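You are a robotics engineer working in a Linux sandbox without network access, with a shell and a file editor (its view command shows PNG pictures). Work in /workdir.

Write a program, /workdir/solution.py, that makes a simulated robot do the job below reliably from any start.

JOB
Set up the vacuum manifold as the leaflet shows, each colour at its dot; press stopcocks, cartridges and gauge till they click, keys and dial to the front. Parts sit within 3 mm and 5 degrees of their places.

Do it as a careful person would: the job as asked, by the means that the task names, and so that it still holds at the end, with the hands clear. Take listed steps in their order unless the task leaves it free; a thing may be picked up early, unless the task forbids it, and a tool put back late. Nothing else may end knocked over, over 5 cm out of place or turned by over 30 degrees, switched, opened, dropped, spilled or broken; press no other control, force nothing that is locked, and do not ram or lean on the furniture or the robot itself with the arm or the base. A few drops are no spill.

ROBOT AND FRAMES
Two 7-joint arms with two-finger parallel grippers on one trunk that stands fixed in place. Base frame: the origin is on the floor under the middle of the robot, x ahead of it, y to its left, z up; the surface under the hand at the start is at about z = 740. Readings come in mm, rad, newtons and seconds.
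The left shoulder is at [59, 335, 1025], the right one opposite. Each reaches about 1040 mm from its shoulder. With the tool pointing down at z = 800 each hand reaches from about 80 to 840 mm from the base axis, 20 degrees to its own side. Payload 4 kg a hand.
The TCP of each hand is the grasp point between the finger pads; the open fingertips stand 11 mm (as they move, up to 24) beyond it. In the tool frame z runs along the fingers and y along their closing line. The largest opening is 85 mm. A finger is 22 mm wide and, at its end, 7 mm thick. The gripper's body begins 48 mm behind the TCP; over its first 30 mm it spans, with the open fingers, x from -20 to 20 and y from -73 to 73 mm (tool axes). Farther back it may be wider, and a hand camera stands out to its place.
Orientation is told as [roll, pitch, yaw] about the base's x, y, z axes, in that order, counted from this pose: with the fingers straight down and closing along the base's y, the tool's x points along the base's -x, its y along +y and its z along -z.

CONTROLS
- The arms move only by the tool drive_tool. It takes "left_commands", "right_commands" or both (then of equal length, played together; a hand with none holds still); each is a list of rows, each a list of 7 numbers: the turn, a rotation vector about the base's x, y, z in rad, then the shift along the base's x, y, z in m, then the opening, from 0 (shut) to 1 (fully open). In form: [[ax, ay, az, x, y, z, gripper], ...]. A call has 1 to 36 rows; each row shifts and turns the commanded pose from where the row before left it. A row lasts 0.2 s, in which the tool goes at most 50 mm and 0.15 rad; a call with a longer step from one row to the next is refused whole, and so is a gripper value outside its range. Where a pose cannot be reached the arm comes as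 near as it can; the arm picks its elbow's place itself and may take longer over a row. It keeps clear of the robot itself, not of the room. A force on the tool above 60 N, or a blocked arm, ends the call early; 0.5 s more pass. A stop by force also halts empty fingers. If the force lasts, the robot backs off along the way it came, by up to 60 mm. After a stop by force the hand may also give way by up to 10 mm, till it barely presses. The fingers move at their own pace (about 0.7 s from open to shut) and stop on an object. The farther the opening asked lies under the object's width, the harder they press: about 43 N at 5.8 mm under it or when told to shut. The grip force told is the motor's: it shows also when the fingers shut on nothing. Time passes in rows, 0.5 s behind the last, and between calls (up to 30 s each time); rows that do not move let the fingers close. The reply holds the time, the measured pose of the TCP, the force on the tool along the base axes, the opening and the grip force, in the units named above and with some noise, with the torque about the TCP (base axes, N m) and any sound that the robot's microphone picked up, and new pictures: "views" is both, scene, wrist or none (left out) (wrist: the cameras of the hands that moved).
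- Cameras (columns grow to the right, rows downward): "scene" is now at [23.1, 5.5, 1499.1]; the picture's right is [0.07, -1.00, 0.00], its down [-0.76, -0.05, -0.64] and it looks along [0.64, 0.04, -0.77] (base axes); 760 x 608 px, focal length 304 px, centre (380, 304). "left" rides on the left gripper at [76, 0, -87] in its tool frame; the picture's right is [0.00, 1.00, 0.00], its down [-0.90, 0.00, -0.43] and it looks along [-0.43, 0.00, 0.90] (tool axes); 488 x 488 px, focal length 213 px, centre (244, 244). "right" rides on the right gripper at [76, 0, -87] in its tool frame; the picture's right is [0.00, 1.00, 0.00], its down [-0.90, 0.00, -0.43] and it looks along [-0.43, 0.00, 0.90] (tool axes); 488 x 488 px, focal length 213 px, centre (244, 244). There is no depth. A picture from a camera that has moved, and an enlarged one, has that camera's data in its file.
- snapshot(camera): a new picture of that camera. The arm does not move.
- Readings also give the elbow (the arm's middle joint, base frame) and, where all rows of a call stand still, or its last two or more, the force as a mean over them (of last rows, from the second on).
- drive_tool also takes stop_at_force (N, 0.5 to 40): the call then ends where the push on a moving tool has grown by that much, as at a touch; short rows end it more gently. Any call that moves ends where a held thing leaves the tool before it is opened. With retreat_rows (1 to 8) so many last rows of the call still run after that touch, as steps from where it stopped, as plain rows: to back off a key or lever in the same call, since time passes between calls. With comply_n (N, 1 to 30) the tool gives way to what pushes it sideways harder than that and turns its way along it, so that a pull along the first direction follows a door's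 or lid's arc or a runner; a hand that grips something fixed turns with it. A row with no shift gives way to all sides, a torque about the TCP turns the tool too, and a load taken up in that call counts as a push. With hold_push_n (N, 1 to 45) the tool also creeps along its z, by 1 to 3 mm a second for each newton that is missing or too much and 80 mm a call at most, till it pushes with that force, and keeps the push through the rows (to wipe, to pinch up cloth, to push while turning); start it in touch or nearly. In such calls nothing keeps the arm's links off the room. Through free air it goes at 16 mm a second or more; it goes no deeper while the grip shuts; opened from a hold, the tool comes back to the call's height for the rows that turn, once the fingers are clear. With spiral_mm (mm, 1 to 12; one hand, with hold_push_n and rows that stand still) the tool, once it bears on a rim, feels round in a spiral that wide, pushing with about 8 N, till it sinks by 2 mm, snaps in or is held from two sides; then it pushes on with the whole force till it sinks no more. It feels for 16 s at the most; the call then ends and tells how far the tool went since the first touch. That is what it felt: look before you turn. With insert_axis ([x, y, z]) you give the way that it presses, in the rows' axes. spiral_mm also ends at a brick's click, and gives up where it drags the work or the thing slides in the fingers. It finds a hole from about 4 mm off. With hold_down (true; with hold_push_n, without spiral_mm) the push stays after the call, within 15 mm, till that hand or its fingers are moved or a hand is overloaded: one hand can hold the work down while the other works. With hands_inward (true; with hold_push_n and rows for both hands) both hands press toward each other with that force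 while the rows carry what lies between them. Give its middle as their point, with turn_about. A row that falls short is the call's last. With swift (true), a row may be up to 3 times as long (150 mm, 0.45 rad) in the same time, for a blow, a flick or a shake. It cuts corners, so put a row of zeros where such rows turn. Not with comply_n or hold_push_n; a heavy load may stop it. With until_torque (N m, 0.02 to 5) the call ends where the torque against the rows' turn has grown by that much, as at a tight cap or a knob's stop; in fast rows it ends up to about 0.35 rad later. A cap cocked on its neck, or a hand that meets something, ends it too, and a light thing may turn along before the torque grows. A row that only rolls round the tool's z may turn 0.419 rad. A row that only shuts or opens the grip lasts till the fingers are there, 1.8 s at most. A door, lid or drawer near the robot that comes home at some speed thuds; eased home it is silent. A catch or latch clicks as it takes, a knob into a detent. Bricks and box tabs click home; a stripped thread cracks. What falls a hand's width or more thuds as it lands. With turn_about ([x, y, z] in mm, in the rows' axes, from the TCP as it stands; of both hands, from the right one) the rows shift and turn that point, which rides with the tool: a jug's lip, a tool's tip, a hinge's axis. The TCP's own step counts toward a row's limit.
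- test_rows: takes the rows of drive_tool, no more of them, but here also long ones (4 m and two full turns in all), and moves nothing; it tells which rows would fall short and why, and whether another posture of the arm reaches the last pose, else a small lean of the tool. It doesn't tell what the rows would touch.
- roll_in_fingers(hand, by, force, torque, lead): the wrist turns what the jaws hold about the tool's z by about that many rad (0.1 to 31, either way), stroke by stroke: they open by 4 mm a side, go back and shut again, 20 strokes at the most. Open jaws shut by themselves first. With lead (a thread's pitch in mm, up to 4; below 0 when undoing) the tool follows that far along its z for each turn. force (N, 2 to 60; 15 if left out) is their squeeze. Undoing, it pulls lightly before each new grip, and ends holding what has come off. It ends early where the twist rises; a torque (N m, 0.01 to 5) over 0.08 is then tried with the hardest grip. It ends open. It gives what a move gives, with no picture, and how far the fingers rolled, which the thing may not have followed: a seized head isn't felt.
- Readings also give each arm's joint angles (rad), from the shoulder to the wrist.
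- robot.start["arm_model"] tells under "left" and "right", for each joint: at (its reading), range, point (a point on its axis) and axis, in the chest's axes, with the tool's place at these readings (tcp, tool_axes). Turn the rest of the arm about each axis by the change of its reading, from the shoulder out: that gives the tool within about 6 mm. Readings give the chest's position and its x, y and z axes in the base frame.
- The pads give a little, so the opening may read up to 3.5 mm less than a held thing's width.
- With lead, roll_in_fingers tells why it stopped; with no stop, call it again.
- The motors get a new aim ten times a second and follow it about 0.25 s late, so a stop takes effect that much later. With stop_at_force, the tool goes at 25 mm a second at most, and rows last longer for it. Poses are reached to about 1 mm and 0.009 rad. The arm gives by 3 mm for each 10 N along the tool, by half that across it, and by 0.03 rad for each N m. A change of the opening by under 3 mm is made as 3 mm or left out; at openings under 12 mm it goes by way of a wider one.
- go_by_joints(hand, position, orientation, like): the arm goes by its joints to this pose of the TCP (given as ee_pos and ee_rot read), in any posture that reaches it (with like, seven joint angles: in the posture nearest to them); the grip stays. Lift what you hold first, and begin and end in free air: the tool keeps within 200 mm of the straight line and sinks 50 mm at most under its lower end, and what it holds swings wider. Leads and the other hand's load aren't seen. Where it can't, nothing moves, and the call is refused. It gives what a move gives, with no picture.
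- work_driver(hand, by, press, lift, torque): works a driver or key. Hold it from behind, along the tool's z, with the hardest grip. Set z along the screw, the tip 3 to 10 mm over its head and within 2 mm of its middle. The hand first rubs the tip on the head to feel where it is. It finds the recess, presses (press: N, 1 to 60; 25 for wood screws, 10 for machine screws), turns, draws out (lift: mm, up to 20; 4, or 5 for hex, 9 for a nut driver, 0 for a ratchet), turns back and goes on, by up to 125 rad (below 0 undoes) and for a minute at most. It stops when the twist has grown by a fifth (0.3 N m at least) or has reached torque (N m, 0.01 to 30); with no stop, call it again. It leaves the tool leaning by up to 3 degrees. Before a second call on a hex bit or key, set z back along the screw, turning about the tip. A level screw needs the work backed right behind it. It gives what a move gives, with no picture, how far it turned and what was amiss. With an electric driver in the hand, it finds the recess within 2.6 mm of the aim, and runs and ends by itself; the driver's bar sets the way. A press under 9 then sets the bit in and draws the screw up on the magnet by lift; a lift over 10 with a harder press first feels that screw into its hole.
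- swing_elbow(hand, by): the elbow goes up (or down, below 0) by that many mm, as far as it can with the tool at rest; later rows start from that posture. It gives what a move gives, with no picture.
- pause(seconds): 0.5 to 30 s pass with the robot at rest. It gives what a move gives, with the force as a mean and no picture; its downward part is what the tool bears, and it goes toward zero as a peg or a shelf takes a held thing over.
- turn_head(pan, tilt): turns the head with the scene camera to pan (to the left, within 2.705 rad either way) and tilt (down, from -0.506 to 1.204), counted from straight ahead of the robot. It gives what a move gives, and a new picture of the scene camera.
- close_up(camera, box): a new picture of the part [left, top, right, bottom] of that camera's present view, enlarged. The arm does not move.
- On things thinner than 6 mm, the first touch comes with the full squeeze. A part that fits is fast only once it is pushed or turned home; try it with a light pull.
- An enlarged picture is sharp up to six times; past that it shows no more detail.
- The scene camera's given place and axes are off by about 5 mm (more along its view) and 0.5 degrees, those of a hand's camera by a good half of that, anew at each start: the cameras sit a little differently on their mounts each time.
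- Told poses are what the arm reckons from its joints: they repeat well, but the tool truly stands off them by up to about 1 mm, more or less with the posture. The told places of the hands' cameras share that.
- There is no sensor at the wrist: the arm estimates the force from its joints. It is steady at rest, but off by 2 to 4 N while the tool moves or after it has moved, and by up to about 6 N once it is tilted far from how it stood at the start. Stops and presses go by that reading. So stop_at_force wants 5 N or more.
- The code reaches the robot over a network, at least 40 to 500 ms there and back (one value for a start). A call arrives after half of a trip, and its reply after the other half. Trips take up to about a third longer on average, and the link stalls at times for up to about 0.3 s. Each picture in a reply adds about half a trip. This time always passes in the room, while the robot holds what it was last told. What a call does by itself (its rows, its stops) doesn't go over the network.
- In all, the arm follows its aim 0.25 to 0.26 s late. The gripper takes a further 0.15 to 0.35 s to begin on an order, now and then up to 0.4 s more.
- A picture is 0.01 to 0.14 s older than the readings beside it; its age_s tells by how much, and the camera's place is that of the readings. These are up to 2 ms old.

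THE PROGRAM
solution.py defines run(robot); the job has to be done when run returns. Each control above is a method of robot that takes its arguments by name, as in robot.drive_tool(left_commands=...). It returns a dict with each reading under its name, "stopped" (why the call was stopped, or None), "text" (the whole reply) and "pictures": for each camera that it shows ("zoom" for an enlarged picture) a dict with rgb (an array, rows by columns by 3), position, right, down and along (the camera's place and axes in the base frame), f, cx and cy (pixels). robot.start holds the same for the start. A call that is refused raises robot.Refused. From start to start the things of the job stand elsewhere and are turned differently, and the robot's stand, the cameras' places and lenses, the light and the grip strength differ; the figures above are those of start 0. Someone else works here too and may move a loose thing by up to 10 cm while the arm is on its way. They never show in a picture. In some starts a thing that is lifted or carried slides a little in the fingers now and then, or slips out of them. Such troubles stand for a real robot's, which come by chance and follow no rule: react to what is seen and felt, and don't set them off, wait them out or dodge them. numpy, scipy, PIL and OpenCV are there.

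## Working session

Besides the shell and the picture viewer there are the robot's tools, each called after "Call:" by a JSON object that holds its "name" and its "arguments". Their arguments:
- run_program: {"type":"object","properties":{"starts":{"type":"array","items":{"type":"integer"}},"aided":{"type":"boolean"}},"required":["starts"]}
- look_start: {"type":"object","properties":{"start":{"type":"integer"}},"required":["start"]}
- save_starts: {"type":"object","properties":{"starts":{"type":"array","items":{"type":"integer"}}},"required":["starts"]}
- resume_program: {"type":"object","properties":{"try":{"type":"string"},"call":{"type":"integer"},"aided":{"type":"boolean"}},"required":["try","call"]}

Start 0 reads:
clock: 0.0
left_ee_pos: [513.1, 177.8, 983.4]
left_ee_rot: [0.0, 0.0, -0.002]
left_contact_force: [0.0, 0.0, 0.0]
left_ft_torque: [0.0, 0.0, 0.0]
left_grip_width: 85.1
left_grip_force: 0.0
left_joint angles: [-0.115, 0.553, -0.716, 1.459, 0.37, 1.267, 2.506]
left_elbow: [275.1, 362.1, 1385.0]
right_ee_pos: [490.6, -233.8, 993.5]
right_ee_rot: [0.0, -0.002, 0.0]
right_contact_force: [0.0, 0.0, 0.0]
right_ft_torque: [0.0, 0.0, 0.0]
right_grip_width: 85.1
right_grip_force: 0.0
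right_joint angles: [-0.424, 0.56, -1.03, 1.564, 0.492, 1.299, 2.47]
right_elbow: [255.9, -428.2, 1384.0]
chest position: [0.0, -0.1, 1024.8]
chest axes: [[1.0, 0.0004, 0.0], [-0.0004, 1.0, 0.0], [0.0, 0.0, 1.0]]
head pan, tilt: [0.07, 0.873]
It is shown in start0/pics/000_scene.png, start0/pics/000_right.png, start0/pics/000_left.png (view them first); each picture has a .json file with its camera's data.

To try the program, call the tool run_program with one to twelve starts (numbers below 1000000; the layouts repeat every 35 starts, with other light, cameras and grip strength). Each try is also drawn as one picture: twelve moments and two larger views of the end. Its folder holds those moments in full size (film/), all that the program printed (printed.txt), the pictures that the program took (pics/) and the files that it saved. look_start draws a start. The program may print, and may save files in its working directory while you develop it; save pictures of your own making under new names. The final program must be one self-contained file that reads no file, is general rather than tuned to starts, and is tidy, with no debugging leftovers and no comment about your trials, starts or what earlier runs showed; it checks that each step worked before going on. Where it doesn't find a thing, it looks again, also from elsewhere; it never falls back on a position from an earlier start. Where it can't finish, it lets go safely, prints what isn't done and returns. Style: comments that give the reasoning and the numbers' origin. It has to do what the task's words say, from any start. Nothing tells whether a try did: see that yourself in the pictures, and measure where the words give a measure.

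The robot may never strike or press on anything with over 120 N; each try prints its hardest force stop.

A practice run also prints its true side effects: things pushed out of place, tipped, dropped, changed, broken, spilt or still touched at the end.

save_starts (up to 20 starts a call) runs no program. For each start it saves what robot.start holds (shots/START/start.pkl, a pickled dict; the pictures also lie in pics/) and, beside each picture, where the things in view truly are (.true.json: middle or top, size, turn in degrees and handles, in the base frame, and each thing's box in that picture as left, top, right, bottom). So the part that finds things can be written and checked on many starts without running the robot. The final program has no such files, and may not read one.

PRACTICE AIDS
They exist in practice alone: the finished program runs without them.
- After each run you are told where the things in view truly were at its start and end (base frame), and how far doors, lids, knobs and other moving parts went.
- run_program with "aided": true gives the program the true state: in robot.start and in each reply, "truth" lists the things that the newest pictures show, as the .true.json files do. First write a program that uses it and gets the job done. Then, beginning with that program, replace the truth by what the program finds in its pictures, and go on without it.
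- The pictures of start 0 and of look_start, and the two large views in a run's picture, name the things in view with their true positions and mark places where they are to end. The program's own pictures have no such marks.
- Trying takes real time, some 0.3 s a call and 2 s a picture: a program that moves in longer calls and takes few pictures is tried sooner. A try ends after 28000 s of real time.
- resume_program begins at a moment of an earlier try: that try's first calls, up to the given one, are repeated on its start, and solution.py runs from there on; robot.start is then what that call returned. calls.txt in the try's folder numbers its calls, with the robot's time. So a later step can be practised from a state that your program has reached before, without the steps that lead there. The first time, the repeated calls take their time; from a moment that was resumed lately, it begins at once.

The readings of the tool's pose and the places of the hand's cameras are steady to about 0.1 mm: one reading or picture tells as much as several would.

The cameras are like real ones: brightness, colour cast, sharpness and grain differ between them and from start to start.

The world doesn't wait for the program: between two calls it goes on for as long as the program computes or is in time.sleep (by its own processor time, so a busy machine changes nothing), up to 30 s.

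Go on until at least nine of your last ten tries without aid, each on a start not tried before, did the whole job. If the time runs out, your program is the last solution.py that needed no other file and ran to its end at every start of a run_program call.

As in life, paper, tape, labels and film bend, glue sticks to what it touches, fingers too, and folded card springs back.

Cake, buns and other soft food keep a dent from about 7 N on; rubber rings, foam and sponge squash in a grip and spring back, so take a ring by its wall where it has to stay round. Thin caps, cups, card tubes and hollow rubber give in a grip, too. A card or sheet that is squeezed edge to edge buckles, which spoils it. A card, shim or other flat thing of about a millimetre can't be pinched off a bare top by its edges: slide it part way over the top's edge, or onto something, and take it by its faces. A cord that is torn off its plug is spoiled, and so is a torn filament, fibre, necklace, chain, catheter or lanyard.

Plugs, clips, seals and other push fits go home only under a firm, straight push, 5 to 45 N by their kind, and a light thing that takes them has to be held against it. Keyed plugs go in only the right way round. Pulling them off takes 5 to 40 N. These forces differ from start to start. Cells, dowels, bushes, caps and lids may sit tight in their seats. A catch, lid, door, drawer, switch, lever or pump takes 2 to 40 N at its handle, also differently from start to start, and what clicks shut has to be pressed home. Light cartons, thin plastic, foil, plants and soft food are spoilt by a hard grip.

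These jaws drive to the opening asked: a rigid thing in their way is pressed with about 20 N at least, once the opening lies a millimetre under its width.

```bash
cd /workdir; ls -laR . | head -50; for f in start0/pics/*.json; do echo $f; cat $f; echo; done; nproc; free -g; python3 -V; pip list 2>/dev/null
```

```text
.:
total 16
drwxr-xr-x  4 agent agent 4096 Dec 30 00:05 .
drwxr-xr-x 22 root  root  4096 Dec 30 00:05 ..
drwxr-xr-x  2 agent agent 4096 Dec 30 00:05 pics
drwxr-xr-x  3 agent agent 4096 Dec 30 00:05 start0

./pics:
total 8
drwxr-xr-x 2 agent agent 4096 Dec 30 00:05 .
drwxr-xr-x 4 agent agent 4096 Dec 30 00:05 ..

./start0:
total 12
drwxr-xr-x 3 agent agent 4096 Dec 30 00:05 .
drwxr-xr-x 4 agent agent 4096 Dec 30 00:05 ..
drwxr-xr-x 2 agent agent 4096 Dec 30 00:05 pics

./start0/pics:
total 1316
drwxr-xr-x 2 agent agent   4096 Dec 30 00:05 .
drwxr-xr-x 3 agent agent   4096 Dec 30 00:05 ..
-rw-r--r-- 1 agent agent    191 Jan  1  1970 000_left.json
-rw-r--r-- 1 agent agent 342141 Jan  1  1970 000_left.png
-rw-r--r-- 1 agent agent    194 Jan  1  1970 000_right.json
-rw-r--r-- 1 agent agent 345804 Jan  1  1970 000_right.png
-rw-r--r-- 1 agent agent    192 Jan  1  1970 000_scene.json
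-rw-r--r-- 1 agent agent 633733 Jan  1  1970 000_scene.png
start0/pics/000_left.json
{"position": [437.1, 177.5, 1070.0], "right": [0.0004, 1.0, -0.0004], "down": [0.9029, -0.0001, 0.43], "along": [0.43, -0.0005, -0.9029], "f": 212.7, "cx": 244.0, "cy": 244.0, "age_s": 0.026}
start0/pics/000_right.json
{"position": [415.5, -234.1, 1079.7], "right": [-0.0007, 1.0, 0.0001], "down": [0.9021, 0.0006, 0.4316], "along": [0.4316, 0.0005, -0.9021], "f": 212.7, "cx": 244.0, "cy": 244.0, "age_s": 0.056}
start0/pics/000_scene.json
{"position": [23.1, 5.5, 1499.1], "right": [0.0699, -0.9976, 0.0], "down": [-0.7644, -0.0535, -0.6425], "along": [0.6409, 0.0449, -0.7663], "f": 304.0, "cx": 380.0, "cy": 304.0, "age_s": 0.04}
2
               total        used        free      shared  buff/cache   available
Mem:               3           0           3           0           0           3
Swap:              0           0           0
Python 3.13.15
```

View /workdir/start0/pics/000_scene.png

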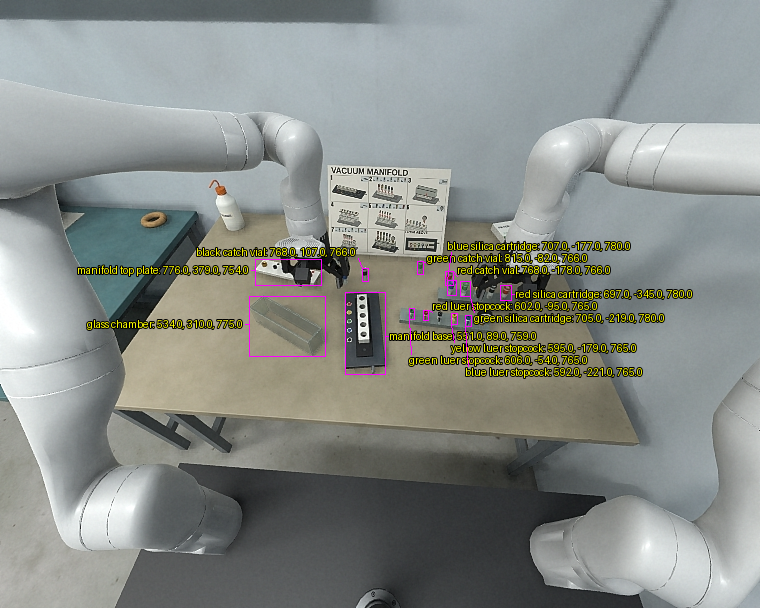

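View /workdir/start0/pics/000_right.png

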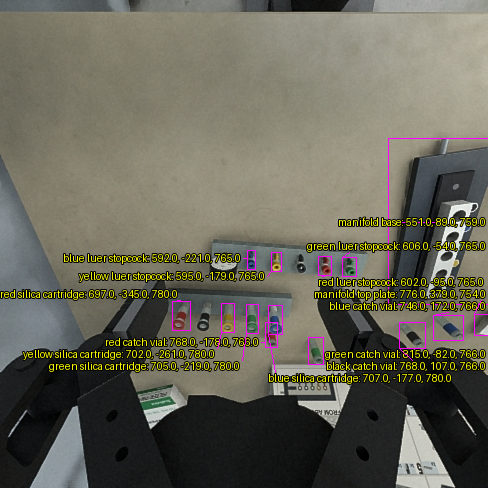

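View /workdir/start0/pics/000_left.png

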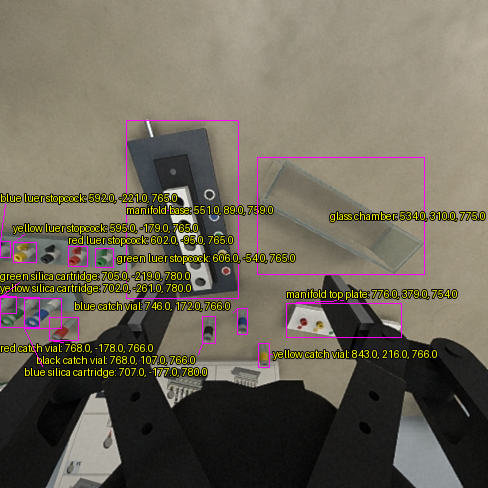

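Call:
{"name": "save_starts", "arguments": {"starts": [0,1,2,3,4,5,6,7,8,9,10,11,12,13,14,15,16,17,18,19]}}

```text
shots/0: start.pkl, pics/000_scene.true.json, pics/000_right.true.json, pics/000_left.true.json
shots/1: start.pkl, pics/000_scene.true.json, pics/000_right.true.json, pics/000_left.true.json
shots/2: start.pkl, pics/000_scene.true.json, pics/000_right.true.json, pics/000_left.true.json
shots/3: start.pkl, pics/000_scene.true.json, pics/000_right.true.json, pics/000_left.true.json
shots/4: start.pkl, pics/000_scene.true.json, pics/000_right.true.json, pics/000_left.true.json
shots/5: start.pkl, pics/000_scene.true.json, pics/000_right.true.json, pics/000_left.true.json
shots/6: start.pkl, pics/000_scene.true.json, pics/000_right.true.json, pics/000_left.true.json
shots/7: start.pkl, pics/000_scene.true.json, pics/000_right.true.json, pics/000_left.true.json
shots/8: start.pkl, pics/000_scene.true.json, pics/000_right.true.json, pics/000_left.true.json
shots/9: start.pkl, pics/000_scene.true.json, pics/000_right.true.json, pics/000_left.true.json
shots/10: start.pkl, pics/000_scene.true.json, pics/000_right.true.json, pics/000_left.true.json
shots/11: start.pkl, pics/000_scene.true.json, pics/000_right.true.json, pics/000_left.true.json
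shots/12: start.pkl, pics/000_scene.true.json, pics/000_right.true.json, pics/000_left.true.json
shots/13: start.pkl, pics/000_scene.true.json, pics/000_right.true.json, pics/000_left.true.json
shots/14: start.pkl, pics/000_scene.true.json, pics/000_right.true.json, pics/000_left.true.json
shots/15: start.pkl, pics/000_scene.true.json, pics/000_right.true.json, pics/000_left.true.json
shots/16: start.pkl, pics/000_scene.true.json, pics/000_right.true.json, pics/000_left.true.json
shots/17: start.pkl, pics/000_scene.true.json, pics/000_right.true.json, pics/000_left.true.json
shots/18: start.pkl, pics/000_scene.true.json, pics/000_right.true.json, pics/000_left.true.json
shots/19: start.pkl, pics/000_scene.true.json, pics/000_right.true.json, pics/000_left.true.json
```

```bash
cd /workdir; ls -R shots | head -30; cat shots/0/pics/*scene*.true.json; python3 -c "
import pickle
d=pickle.load(open('shots/0/start.pkl','rb'))
for k,v in d.items():
    if k!='pictures': print(k,v)
"; python3 -c "import numpy,scipy,cv2,PIL;print(numpy.__version__,scipy.__version__,cv2.__version__,PIL.__version__)"; python3 -c "import matplotlib"; which gcc g++
```

```text
shots:
0
1
10
11
12
13
14
15
16
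17
18
19
2
3
4
5
6
7
8
9

shots/0:
pics
start.pkl

shots/0/pics:
000_left.json
000_left.png
000_left.true.json
{"time_s": 0.0, "things": [{"name": "manifold base", "centre": [551.0, 89.0, 759.0], "size": [290.0, 110.0, 39.0], "yaw": -172.0, "tilt": 0, "foot_top_z": [740.0, 779.0], "box": [345, 292, 385, 374]}, {"name": "red catch vial", "centre": [768.0, -178.0, 766.0], "size": [18.0, 18.0, 52.0], "yaw": -8.0, "tilt": 0, "foot_top_z": [740.0, 792.0], "box": [445, 271, 453, 285]}, {"name": "yellow catch vial", "centre": [843.0, 216.0, 766.0], "size": [18.0, 18.0, 52.0], "yaw": -2.0, "tilt": 0, "foot_top_z": [740.0, 792.0]}, {"name": "green catch vial", "centre": [815.0, -82.0, 766.0], "size": [18.0, 18.0, 52.0], "yaw": -72.0, "tilt": 0, "foot_top_z": [740.0, 792.0], "box": [417, 261, 423, 274]}, {"name": "blue catch vial", "centre": [746.0, 172.0, 766.0], "size": [18.0, 18.0, 52.0], "yaw": -84.0, "tilt": 0, "foot_top_z": [740.0, 792.0]}, {"name": "black catch vial", "centre": [768.0, 107.0, 766.0], "size": [18.0, 18.0, 52.0], "yaw": 121.0, "tilt": 0, "foot_top_z": [740.0, 792.0], "box": [362, 268, 368, 281]}, {"name": "glass chamber", "centre": [534.0, 310.0, 775.0], "size": [226.0, 58.0, 70.0], "yaw": -118.0, "tilt": 0, "foot_top_z": [740.0, 810.0], "box": [249, 296, 325, 356]}, {"name": "manifold top plate", "centre": [776.0, 379.0, 754.0], "size": [226.0, 58.0, 28.0], "yaw": 77.0, "tilt": 0, "foot_top_z": [740.0, 768.0], "box": [255, 259, 321, 285]}, {"name": "red luer stopcock", "centre": [602.0, -95.0, 765.0], "size": [14.0, 24.0, 32.0], "yaw": -95.0, "tilt": 0, "foot_top_z": [748.0, 781.0], "box": [423, 310, 428, 320]}, {"name": "red silica cartridge", "centre": [697.0, -345.0, 780.0], "size": [21.0, 20.0, 62.0], "yaw": -94.0, "tilt": 0, "foot_top_z": [748.0, 811.0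], "box": [500, 285, 511, 300]}, {"name": "yellow luer stopcock", "centre": [595.0, -179.0, 765.0], "size": [14.0, 24.0, 32.0], "yaw": -95.0, "tilt": 0, "foot_top_z": [748.0, 781.0], "box": [451, 313, 457, 324]}, {"name": "yellow silica cartridge", "centre": [702.0, -261.0, 780.0], "size": [21.0, 20.0, 62.0], "yaw": -94.0, "tilt": 0, "foot_top_z": [748.0, 811.0]}, {"name": "green luer stopcock", "centre": [606.0, -54.0, 765.0], "size": [14.0, 24.0, 32.0], "yaw": -95.0, "tilt": 0, "foot_top_z": [748.0, 781.0], "box": [409, 308, 414, 319]}, {"name": "green silica cartridge", "centre": [705.0, -219.0, 780.0], "size": [21.0, 20.0, 62.0], "yaw": -94.0, "tilt": 0, "foot_top_z": [748.0, 811.0], "box": [460, 281, 470, 296]}, {"name": "blue luer stopcock", "centre": [592.0, -221.0, 765.0], "size": [14.0, 24.0, 32.0], "yaw": -95.0, "tilt": 0, "foot_top_z": [748.0, 781.0], "box": [465, 315, 471, 326]}, {"name": "blue silica cartridge", "centre": [707.0, -177.0, 780.0], "size": [21.0, 20.0, 62.0], "yaw": -94.0, "tilt": 0, "foot_top_z": [748.0, 811.0], "box": [447, 280, 456, 295]}]}stopped None
text clock: 0.0
left_ee_pos: [513.1, 177.8, 983.4]
left_ee_rot: [0.0, 0.0, -0.002]
left_contact_force: [0.0, 0.0, 0.0]
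left_ft_torque: [0.0, 0.0, 0.0]
left_grip_width: 85.1
left_grip_force: 0.0
left_joint angles: [-0.115, 0.553, -0.716, 1.459, 0.37, 1.267, 2.506]
left_elbow: [275.1, 362.1, 1385.0]
right_ee_pos: [490.6, -233.8, 993.5]
right_ee_rot: [0.0, -0.002, 0.0]
right_contact_force: [0.0, 0.0, 0.0]
right_ft_torque: [0.0, 0.0, 0.0]
right_grip_width: 85.1
right_grip_force: 0.0
right_joint angles: [-0.424, 0.56, -1.03, 1.564, 0.492, 1.299, 2.47]
right_elbow: [255.9, -428.2, 1384.0]
chest position: [0.0, -0.1, 1024.8]
chest axes: [[1.0, 0.0004, 0.0], [-0.0004, 1.0, 0.0], [0.0, 0.0, 1.0]]
head pan, tilt: [0.07, 0.873]
clock 0.0
left_ee_pos [513.1, 177.8, 983.4]
left_ee_rot [0.0, 0.0, -0.002]
left_contact_force [0.0, 0.0, 0.0]
left_ft_torque [0.0, 0.0, 0.0]
left_grip_width 85.1
left_grip_force 0.0
left_joint angles [-0.115, 0.553, -0.716, 1.459, 0.37, 1.267, 2.506]
left_elbow [275.1, 362.1, 1385.0]
right_ee_pos [490.6, -233.8, 993.5]
right_ee_rot [0.0, -0.002, 0.0]
right_contact_force [0.0, 0.0, 0.0]
right_ft_torque [0.0, 0.0, 0.0]
right_grip_width 85.1
right_grip_force 0.0
right_joint angles [-0.424, 0.56, -1.03, 1.564, 0.492, 1.299, 2.47]
right_elbow [255.9, -428.2, 1384.0]
chest position [0.0, -0.1, 1024.8]
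chest axes [[1.0, 0.0004, 0.0], [-0.0004, 1.0, 0.0], [0.0, 0.0, 1.0]]
head pan, tilt [0.07, 0.873]
arm_model {'left': {'at': [-0.11449, 0.55362, -0.71558, 1.45892, 0.36931, 1.26693, 2.50594], 'range': [[-3.05433, 3.05433], [-2.19911, 2.19911], [-3.05433, 3.05433], [0.03491, 2.53073], [-3.05433, 3.05433], [-2.04204, 2.04204], [-3.05433, 3.05433]], 'point': [[60.0, 330.0, -128.4], [59.4, 335.3, 0.0], [168.5, 354.3, 179.0], [275.4, 361.8, 360.1], [432.3, 238.2, 299.9], [513.4, 177.9, 268.2], [513.2, 177.7, 100.8]], 'axis': [[0.0, 0.0, -1.0], [-0.1143, 0.9934, 0.0], [0.5223, 0.0601, 0.8506], [0.4681, 0.8136, -0.3449], [0.7666, -0.568, -0.2993], [0.5952, 0.8036, -0.0005], [-0.0005, -0.0003, -1.0]], 'slides': [False, False, False, False, False, False, False], 'tcp': [513.1, 177.6, -41.3], 'tool_axes': [[-1.0, 0.0019, 0.0005], [0.0019, 1.0, -0.0003], [-0.0005, -0.0003, -1.0]]}, 'right': {'at': [-0.42377, 0.56008, -1.02887, 1.56294, 0.49253, 1.2987, 2.46894], 'range': [[-3.05433, 3.05433], [-2.19911, 2.19911], [-3.05433, 3.05433], [0.03491, 2.53073], [-3.05433, 3.05433], [-2.04204, 2.04204], [-3.05433, 3.05433]], 'point': [[60.0, -330.0, -128.4], [57.8, -334.9, 0.0], [157.1, -386.7, 178.2], [256.1, -427.8, 359.4], [410.5, -297.9, 306.5], [490.3, -234.3, 278.2], [490.4, -234.1, 110.8]], 'axis': [[0.0, 0.0, 1.0], [0.4113, 0.9115, 0.0], [-0.4843, 0.2185, -0.8472], [-0.4495, 0.7686, 0.4552], [-0.7544, -0.5995, 0.2674], [-0.6223, 0.7828, -0.0006], [-0.0015, -0.0004, 1.0]], 'slides': [False, False, False, False, False, False, False], 'tcp': [490.6, -234.0, -31.3], 'tool_axes': [[-1.0, 0.001, -0.0015], [0.001, 1.0, 0.0004], [0.0015, 0.0004, -1.0]]}}
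2.3.5 1.16.1 4.12.0 12.3.0Traceback (most recent call last):
  File "<string>", line 1, in <module>
    import matplotlib
ModuleNotFoundError: No module named 'matplotlib'
which: no gcc in (/usr/local/sbin:/usr/local/bin:/usr/sbin:/usr/bin:/sbin:/bin)
which: no g++ in (/usr/local/sbin:/usr/local/bin:/usr/sbin:/usr/bin:/sbin:/bin)
```

```bash
cd /workdir; cat > solution.py <<'EOF'
import numpy as np
def run(robot):
    r=robot.close_up(camera='scene', box=[320,155,460,267])
    print(r['text'])
    print({k:v for k,v in r['pictures']['zoom'].items() if k!='rgb'}, r['pictures']['zoom']['rgb'].shape)
    for box in ([325,160,395,216],[385,160,455,216],[325,205,395,261],[385,205,455,261]):
        r=robot.close_up(camera='scene', box=box)
        print({k:v for k,v in r['pictures']['zoom'].items() if k!='rgb'}, r['pictures']['zoom']['rgb'].shape)
    rows=[[0,0,0,0,0.03,0.01,1]]*8
    r=robot.drive_tool(left_commands=rows,right_commands=[[0,0,0,0,-0.03,0.01,1]]*8,views='scene')
    print(r['text'])
    for box in ([320,155,460,267],[240,240,380,352],[320,280,440,376],[390,255,520,340]):
        r=robot.close_up(camera='scene', box=box)
        print({k:v for k,v in r['pictures']['zoom'].items() if k!='rgb'}, r['pictures']['zoom']['rgb'].shape)
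EOF
```

```text
(no output)
```

Call:
{"name": "run_program", "arguments": {"starts": [0], "aided": true}}

```text
start 0: the program ran to its end; ended at 4 s after 10 calls; force stops 0; side effects: none; picture: runs/002_start0/film.png
truly, at the start (base frame, mm): manifold base middle [551.0, 89.0, 759.0], turned -172.0 degrees; red catch vial middle [768.0, -178.0, 766.0], turned -8.0 degrees; yellow catch vial middle [843.0, 216.0, 766.0], turned -2.0 degrees; green catch vial middle [815.0, -82.0, 766.0], turned -72.0 degrees; blue catch vial middle [746.0, 172.0, 766.0], turned -84.0 degrees; black catch vial middle [768.0, 107.0, 766.0], turned 121.0 degrees; glass chamber middle [534.0, 310.0, 775.0], turned -118.0 degrees; manifold top plate middle [776.0, 379.0, 754.0], turned 77.0 degrees; red luer stopcock middle [602.0, -95.0, 765.0], turned -95.0 degrees; red silica cartridge middle [697.0, -345.0, 780.0], turned -94.0 degrees; yellow luer stopcock middle [595.0, -179.0, 765.0], turned -95.0 degrees; yellow silica cartridge middle [702.0, -261.0, 780.0], turned -94.0 degrees; green luer stopcock middle [606.0, -54.0, 765.0], turned -95.0 degrees; green silica cartridge middle [705.0, -219.0, 780.0], turned -94.0 degrees; blue luer stopcock middle [592.0, -221.0, 765.0], turned -95.0 degrees; blue silica cartridge middle [707.0, -177.0, 780.0], turned -94.0 degrees
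truly, at the end (base frame, mm): manifold base middle [551.0, 89.0, 759.0], turned -172.0 degrees; red catch vial middle [768.0, -178.0, 766.0], turned -8.0 degrees; yellow catch vial middle [843.0, 216.0, 766.0], turned -2.0 degrees; green catch vial middle [815.0, -82.0, 766.0], turned -72.0 degrees; blue catch vial middle [746.0, 172.0, 766.0], turned -84.0 degrees; black catch vial middle [768.0, 107.0, 766.0], turned 121.0 degrees; glass chamber middle [534.0, 310.0, 775.0], turned -118.0 degrees; manifold top plate middle [776.0, 379.0, 754.0], turned 77.0 degrees; red luer stopcock middle [602.0, -95.0, 765.0], turned -95.0 degrees; red silica cartridge middle [697.0, -345.0, 780.0], turned -94.0 degrees; yellow luer stopcock middle [595.0, -179.0, 765.0], turned -95.0 degrees; yellow silica cartridge middle [702.0, -261.0, 780.0], turned -94.0 degrees; green luer stopcock middle [606.0, -54.0, 765.0], turned -95.0 degrees; green silica cartridge middle [705.0, -219.0, 780.0], turned -94.0 degrees; blue luer stopcock middle [592.0, -221.0, 765.0], turned -95.0 degrees; blue silica cartridge middle [707.0, -177.0, 780.0], turned -94.0 degrees
 -0.0532, -0.6425]), 'along': array([ 0.6409,  0.0446, -0.7663]), 'f': 3300.1, 'cx': -54.3, 'cy': 1563.4, 'age_s': 0.032} (608, 760, 3)
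{'position': array([  23.1,    5.5, 1499.1]), 'right': array([ 0.0695, -0.9976,  0.    ]), 'down': array([-0.7644, -0.0532, -0.6425]), 'along': array([ 0.6409,  0.0446, -0.7663]), 'f': 3300.1, 'cx': 597.1, 'cy': 1074.9, 'age_s': 0.039} (608, 760, 3)
{'position': array([  23.1,    5.5, 1499.1]), 'right': array([ 0.0695, -0.9976,  0.    ]), 'down': array([-0.7644, -0.0532, -0.6425]), 'along': array([ 0.6409,  0.0446, -0.7663]), 'f': 3300.1, 'cx': -54.3, 'cy': 1074.9, 'age_s': 0.049} (608, 760, 3)
clock: 2.9
left_ee_pos: [513.0, 418.0, 1063.8]
left_ee_rot: [-0.002, 0.0, -0.002]
left_contact_force: [0.5, 0.2, -0.2]
left_ft_torque: [-0.1, -0.03, 0.12]
left_grip_width: 85.1
left_grip_force: 0.1
left_joint angles: [-0.665, 0.468, -0.77, 1.328, 0.318, 1.471, 3.063]
left_elbow: [201.9, 450.0, 1401.9]
right_ee_pos: [490.3, -474.4, 1073.3]
right_ee_rot: [0.002, -0.002, -0.002]
right_contact_force: [-2.0, -0.7, 1.4]
right_ft_torque: [0.0, -0.29, -0.08]
right_grip_width: 85.1
right_grip_force: 0.1
right_joint angles: [-0.991, 0.607, -1.234, 1.323, 0.567, 1.588, 2.976]
right_elbow: [181.1, -532.1, 1373.9]
left joints allow a turn about the tool's z of: [0.524, -6.283]
right joints allow a turn about the tool's z of: [6.283, -0.524]
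chest position: [0.0, -0.1, 1024.8]
chest axes: [[1.0, 0.0, 0.0], [0.0, 1.0, 0.0], [0.0, 0.0, 1.0]]
head pan, tilt: [0.07, 0.873]
{'position': array([  23.1,    5.5, 1499.1]), 'right': array([ 0.0695, -0.9976,  0.    ]), 'down': array([-0.7644, -0.0532, -0.6425]), 'along': array([ 0.6409,  0.0446, -0.7663]), 'f': 1650.0, 'cx': 325.7, 'cy': 808.9, 'age_s': 0.039} (608, 760, 3)
{'position': array([  23.1,    5.5, 1499.1]), 'right': array([ 0.0695, -0.9976,  0.    ]), 'down': array([-0.7644, -0.0532, -0.6425]), 'along': array([ 0.6409,  0.0446, -0.7663]), 'f': 1650.0, 'cx': 760.0, 'cy': 347.4, 'age_s': 0.026} (608, 760, 3)
{'position': array([  23.1,    5.5, 1499.1]), 'right': array([ 0.0695, -0.9976,  0.    ]), 'down': array([-0.7644, -0.0532, -0.6425]), 'along': array([ 0.6409,  0.0446, -0.7663]), 'f': 1925.0, 'cx': 380.0, 'cy': 152.0, 'age_s': 0.046} (608, 760, 3)
{'position': array([  23.1,    5.5, 1499.1]), 'right': array([ 0.0695, -0.9976,  0.    ]), 'down': array([-0.7644, -0.0532, -0.6425]), 'along': array([ 0.6409,  0.0446, -0.7663]), 'f': 1777.0, 'cx': -58.5, 'cy': 342.0, 'age_s': 0.044} (608, 760, 3)
```

```bash
cd /workdir; ls -R runs | head -60; cat runs/002_start0/calls.txt
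```

```text
runs:
002_start0

runs/002_start0:
calls.txt
film
film.png
pics
printed.txt
solution.py

runs/002_start0/film:
00_0s.png
01_0s.png
02_0s.png
03_3s.png
04_3s.png
05_3s.png
06_3s.png
07_3s.png
08_3s.png
09_4s.png
10_4s.png
11_4s.png

runs/002_start0/pics:
000_left.json
000_left.png
000_right.json
000_right.png
000_scene.json
000_scene.png
001_zoom.json
001_zoom.png
002_zoom.json
002_zoom.png
003_zoom.json
003_zoom.png
004_zoom.json
004_zoom.png
005_zoom.json
005_zoom.png
006_scene.json
006_scene.png
007_zoom.json
007_zoom.png
008_zoom.json
008_zoom.png
009_zoom.json
009_zoom.png
010_zoom.json
010_zoom.png
1 0.1 s close_up
2 0.2 s close_up
3 0.3 s close_up
4 0.4 s close_up
5 0.5 s close_up
6 2.9 s drive_tool
7 3.0 s close_up
8 3.1 s close_up
9 3.3 s close_up
10 3.4 s close_up
```

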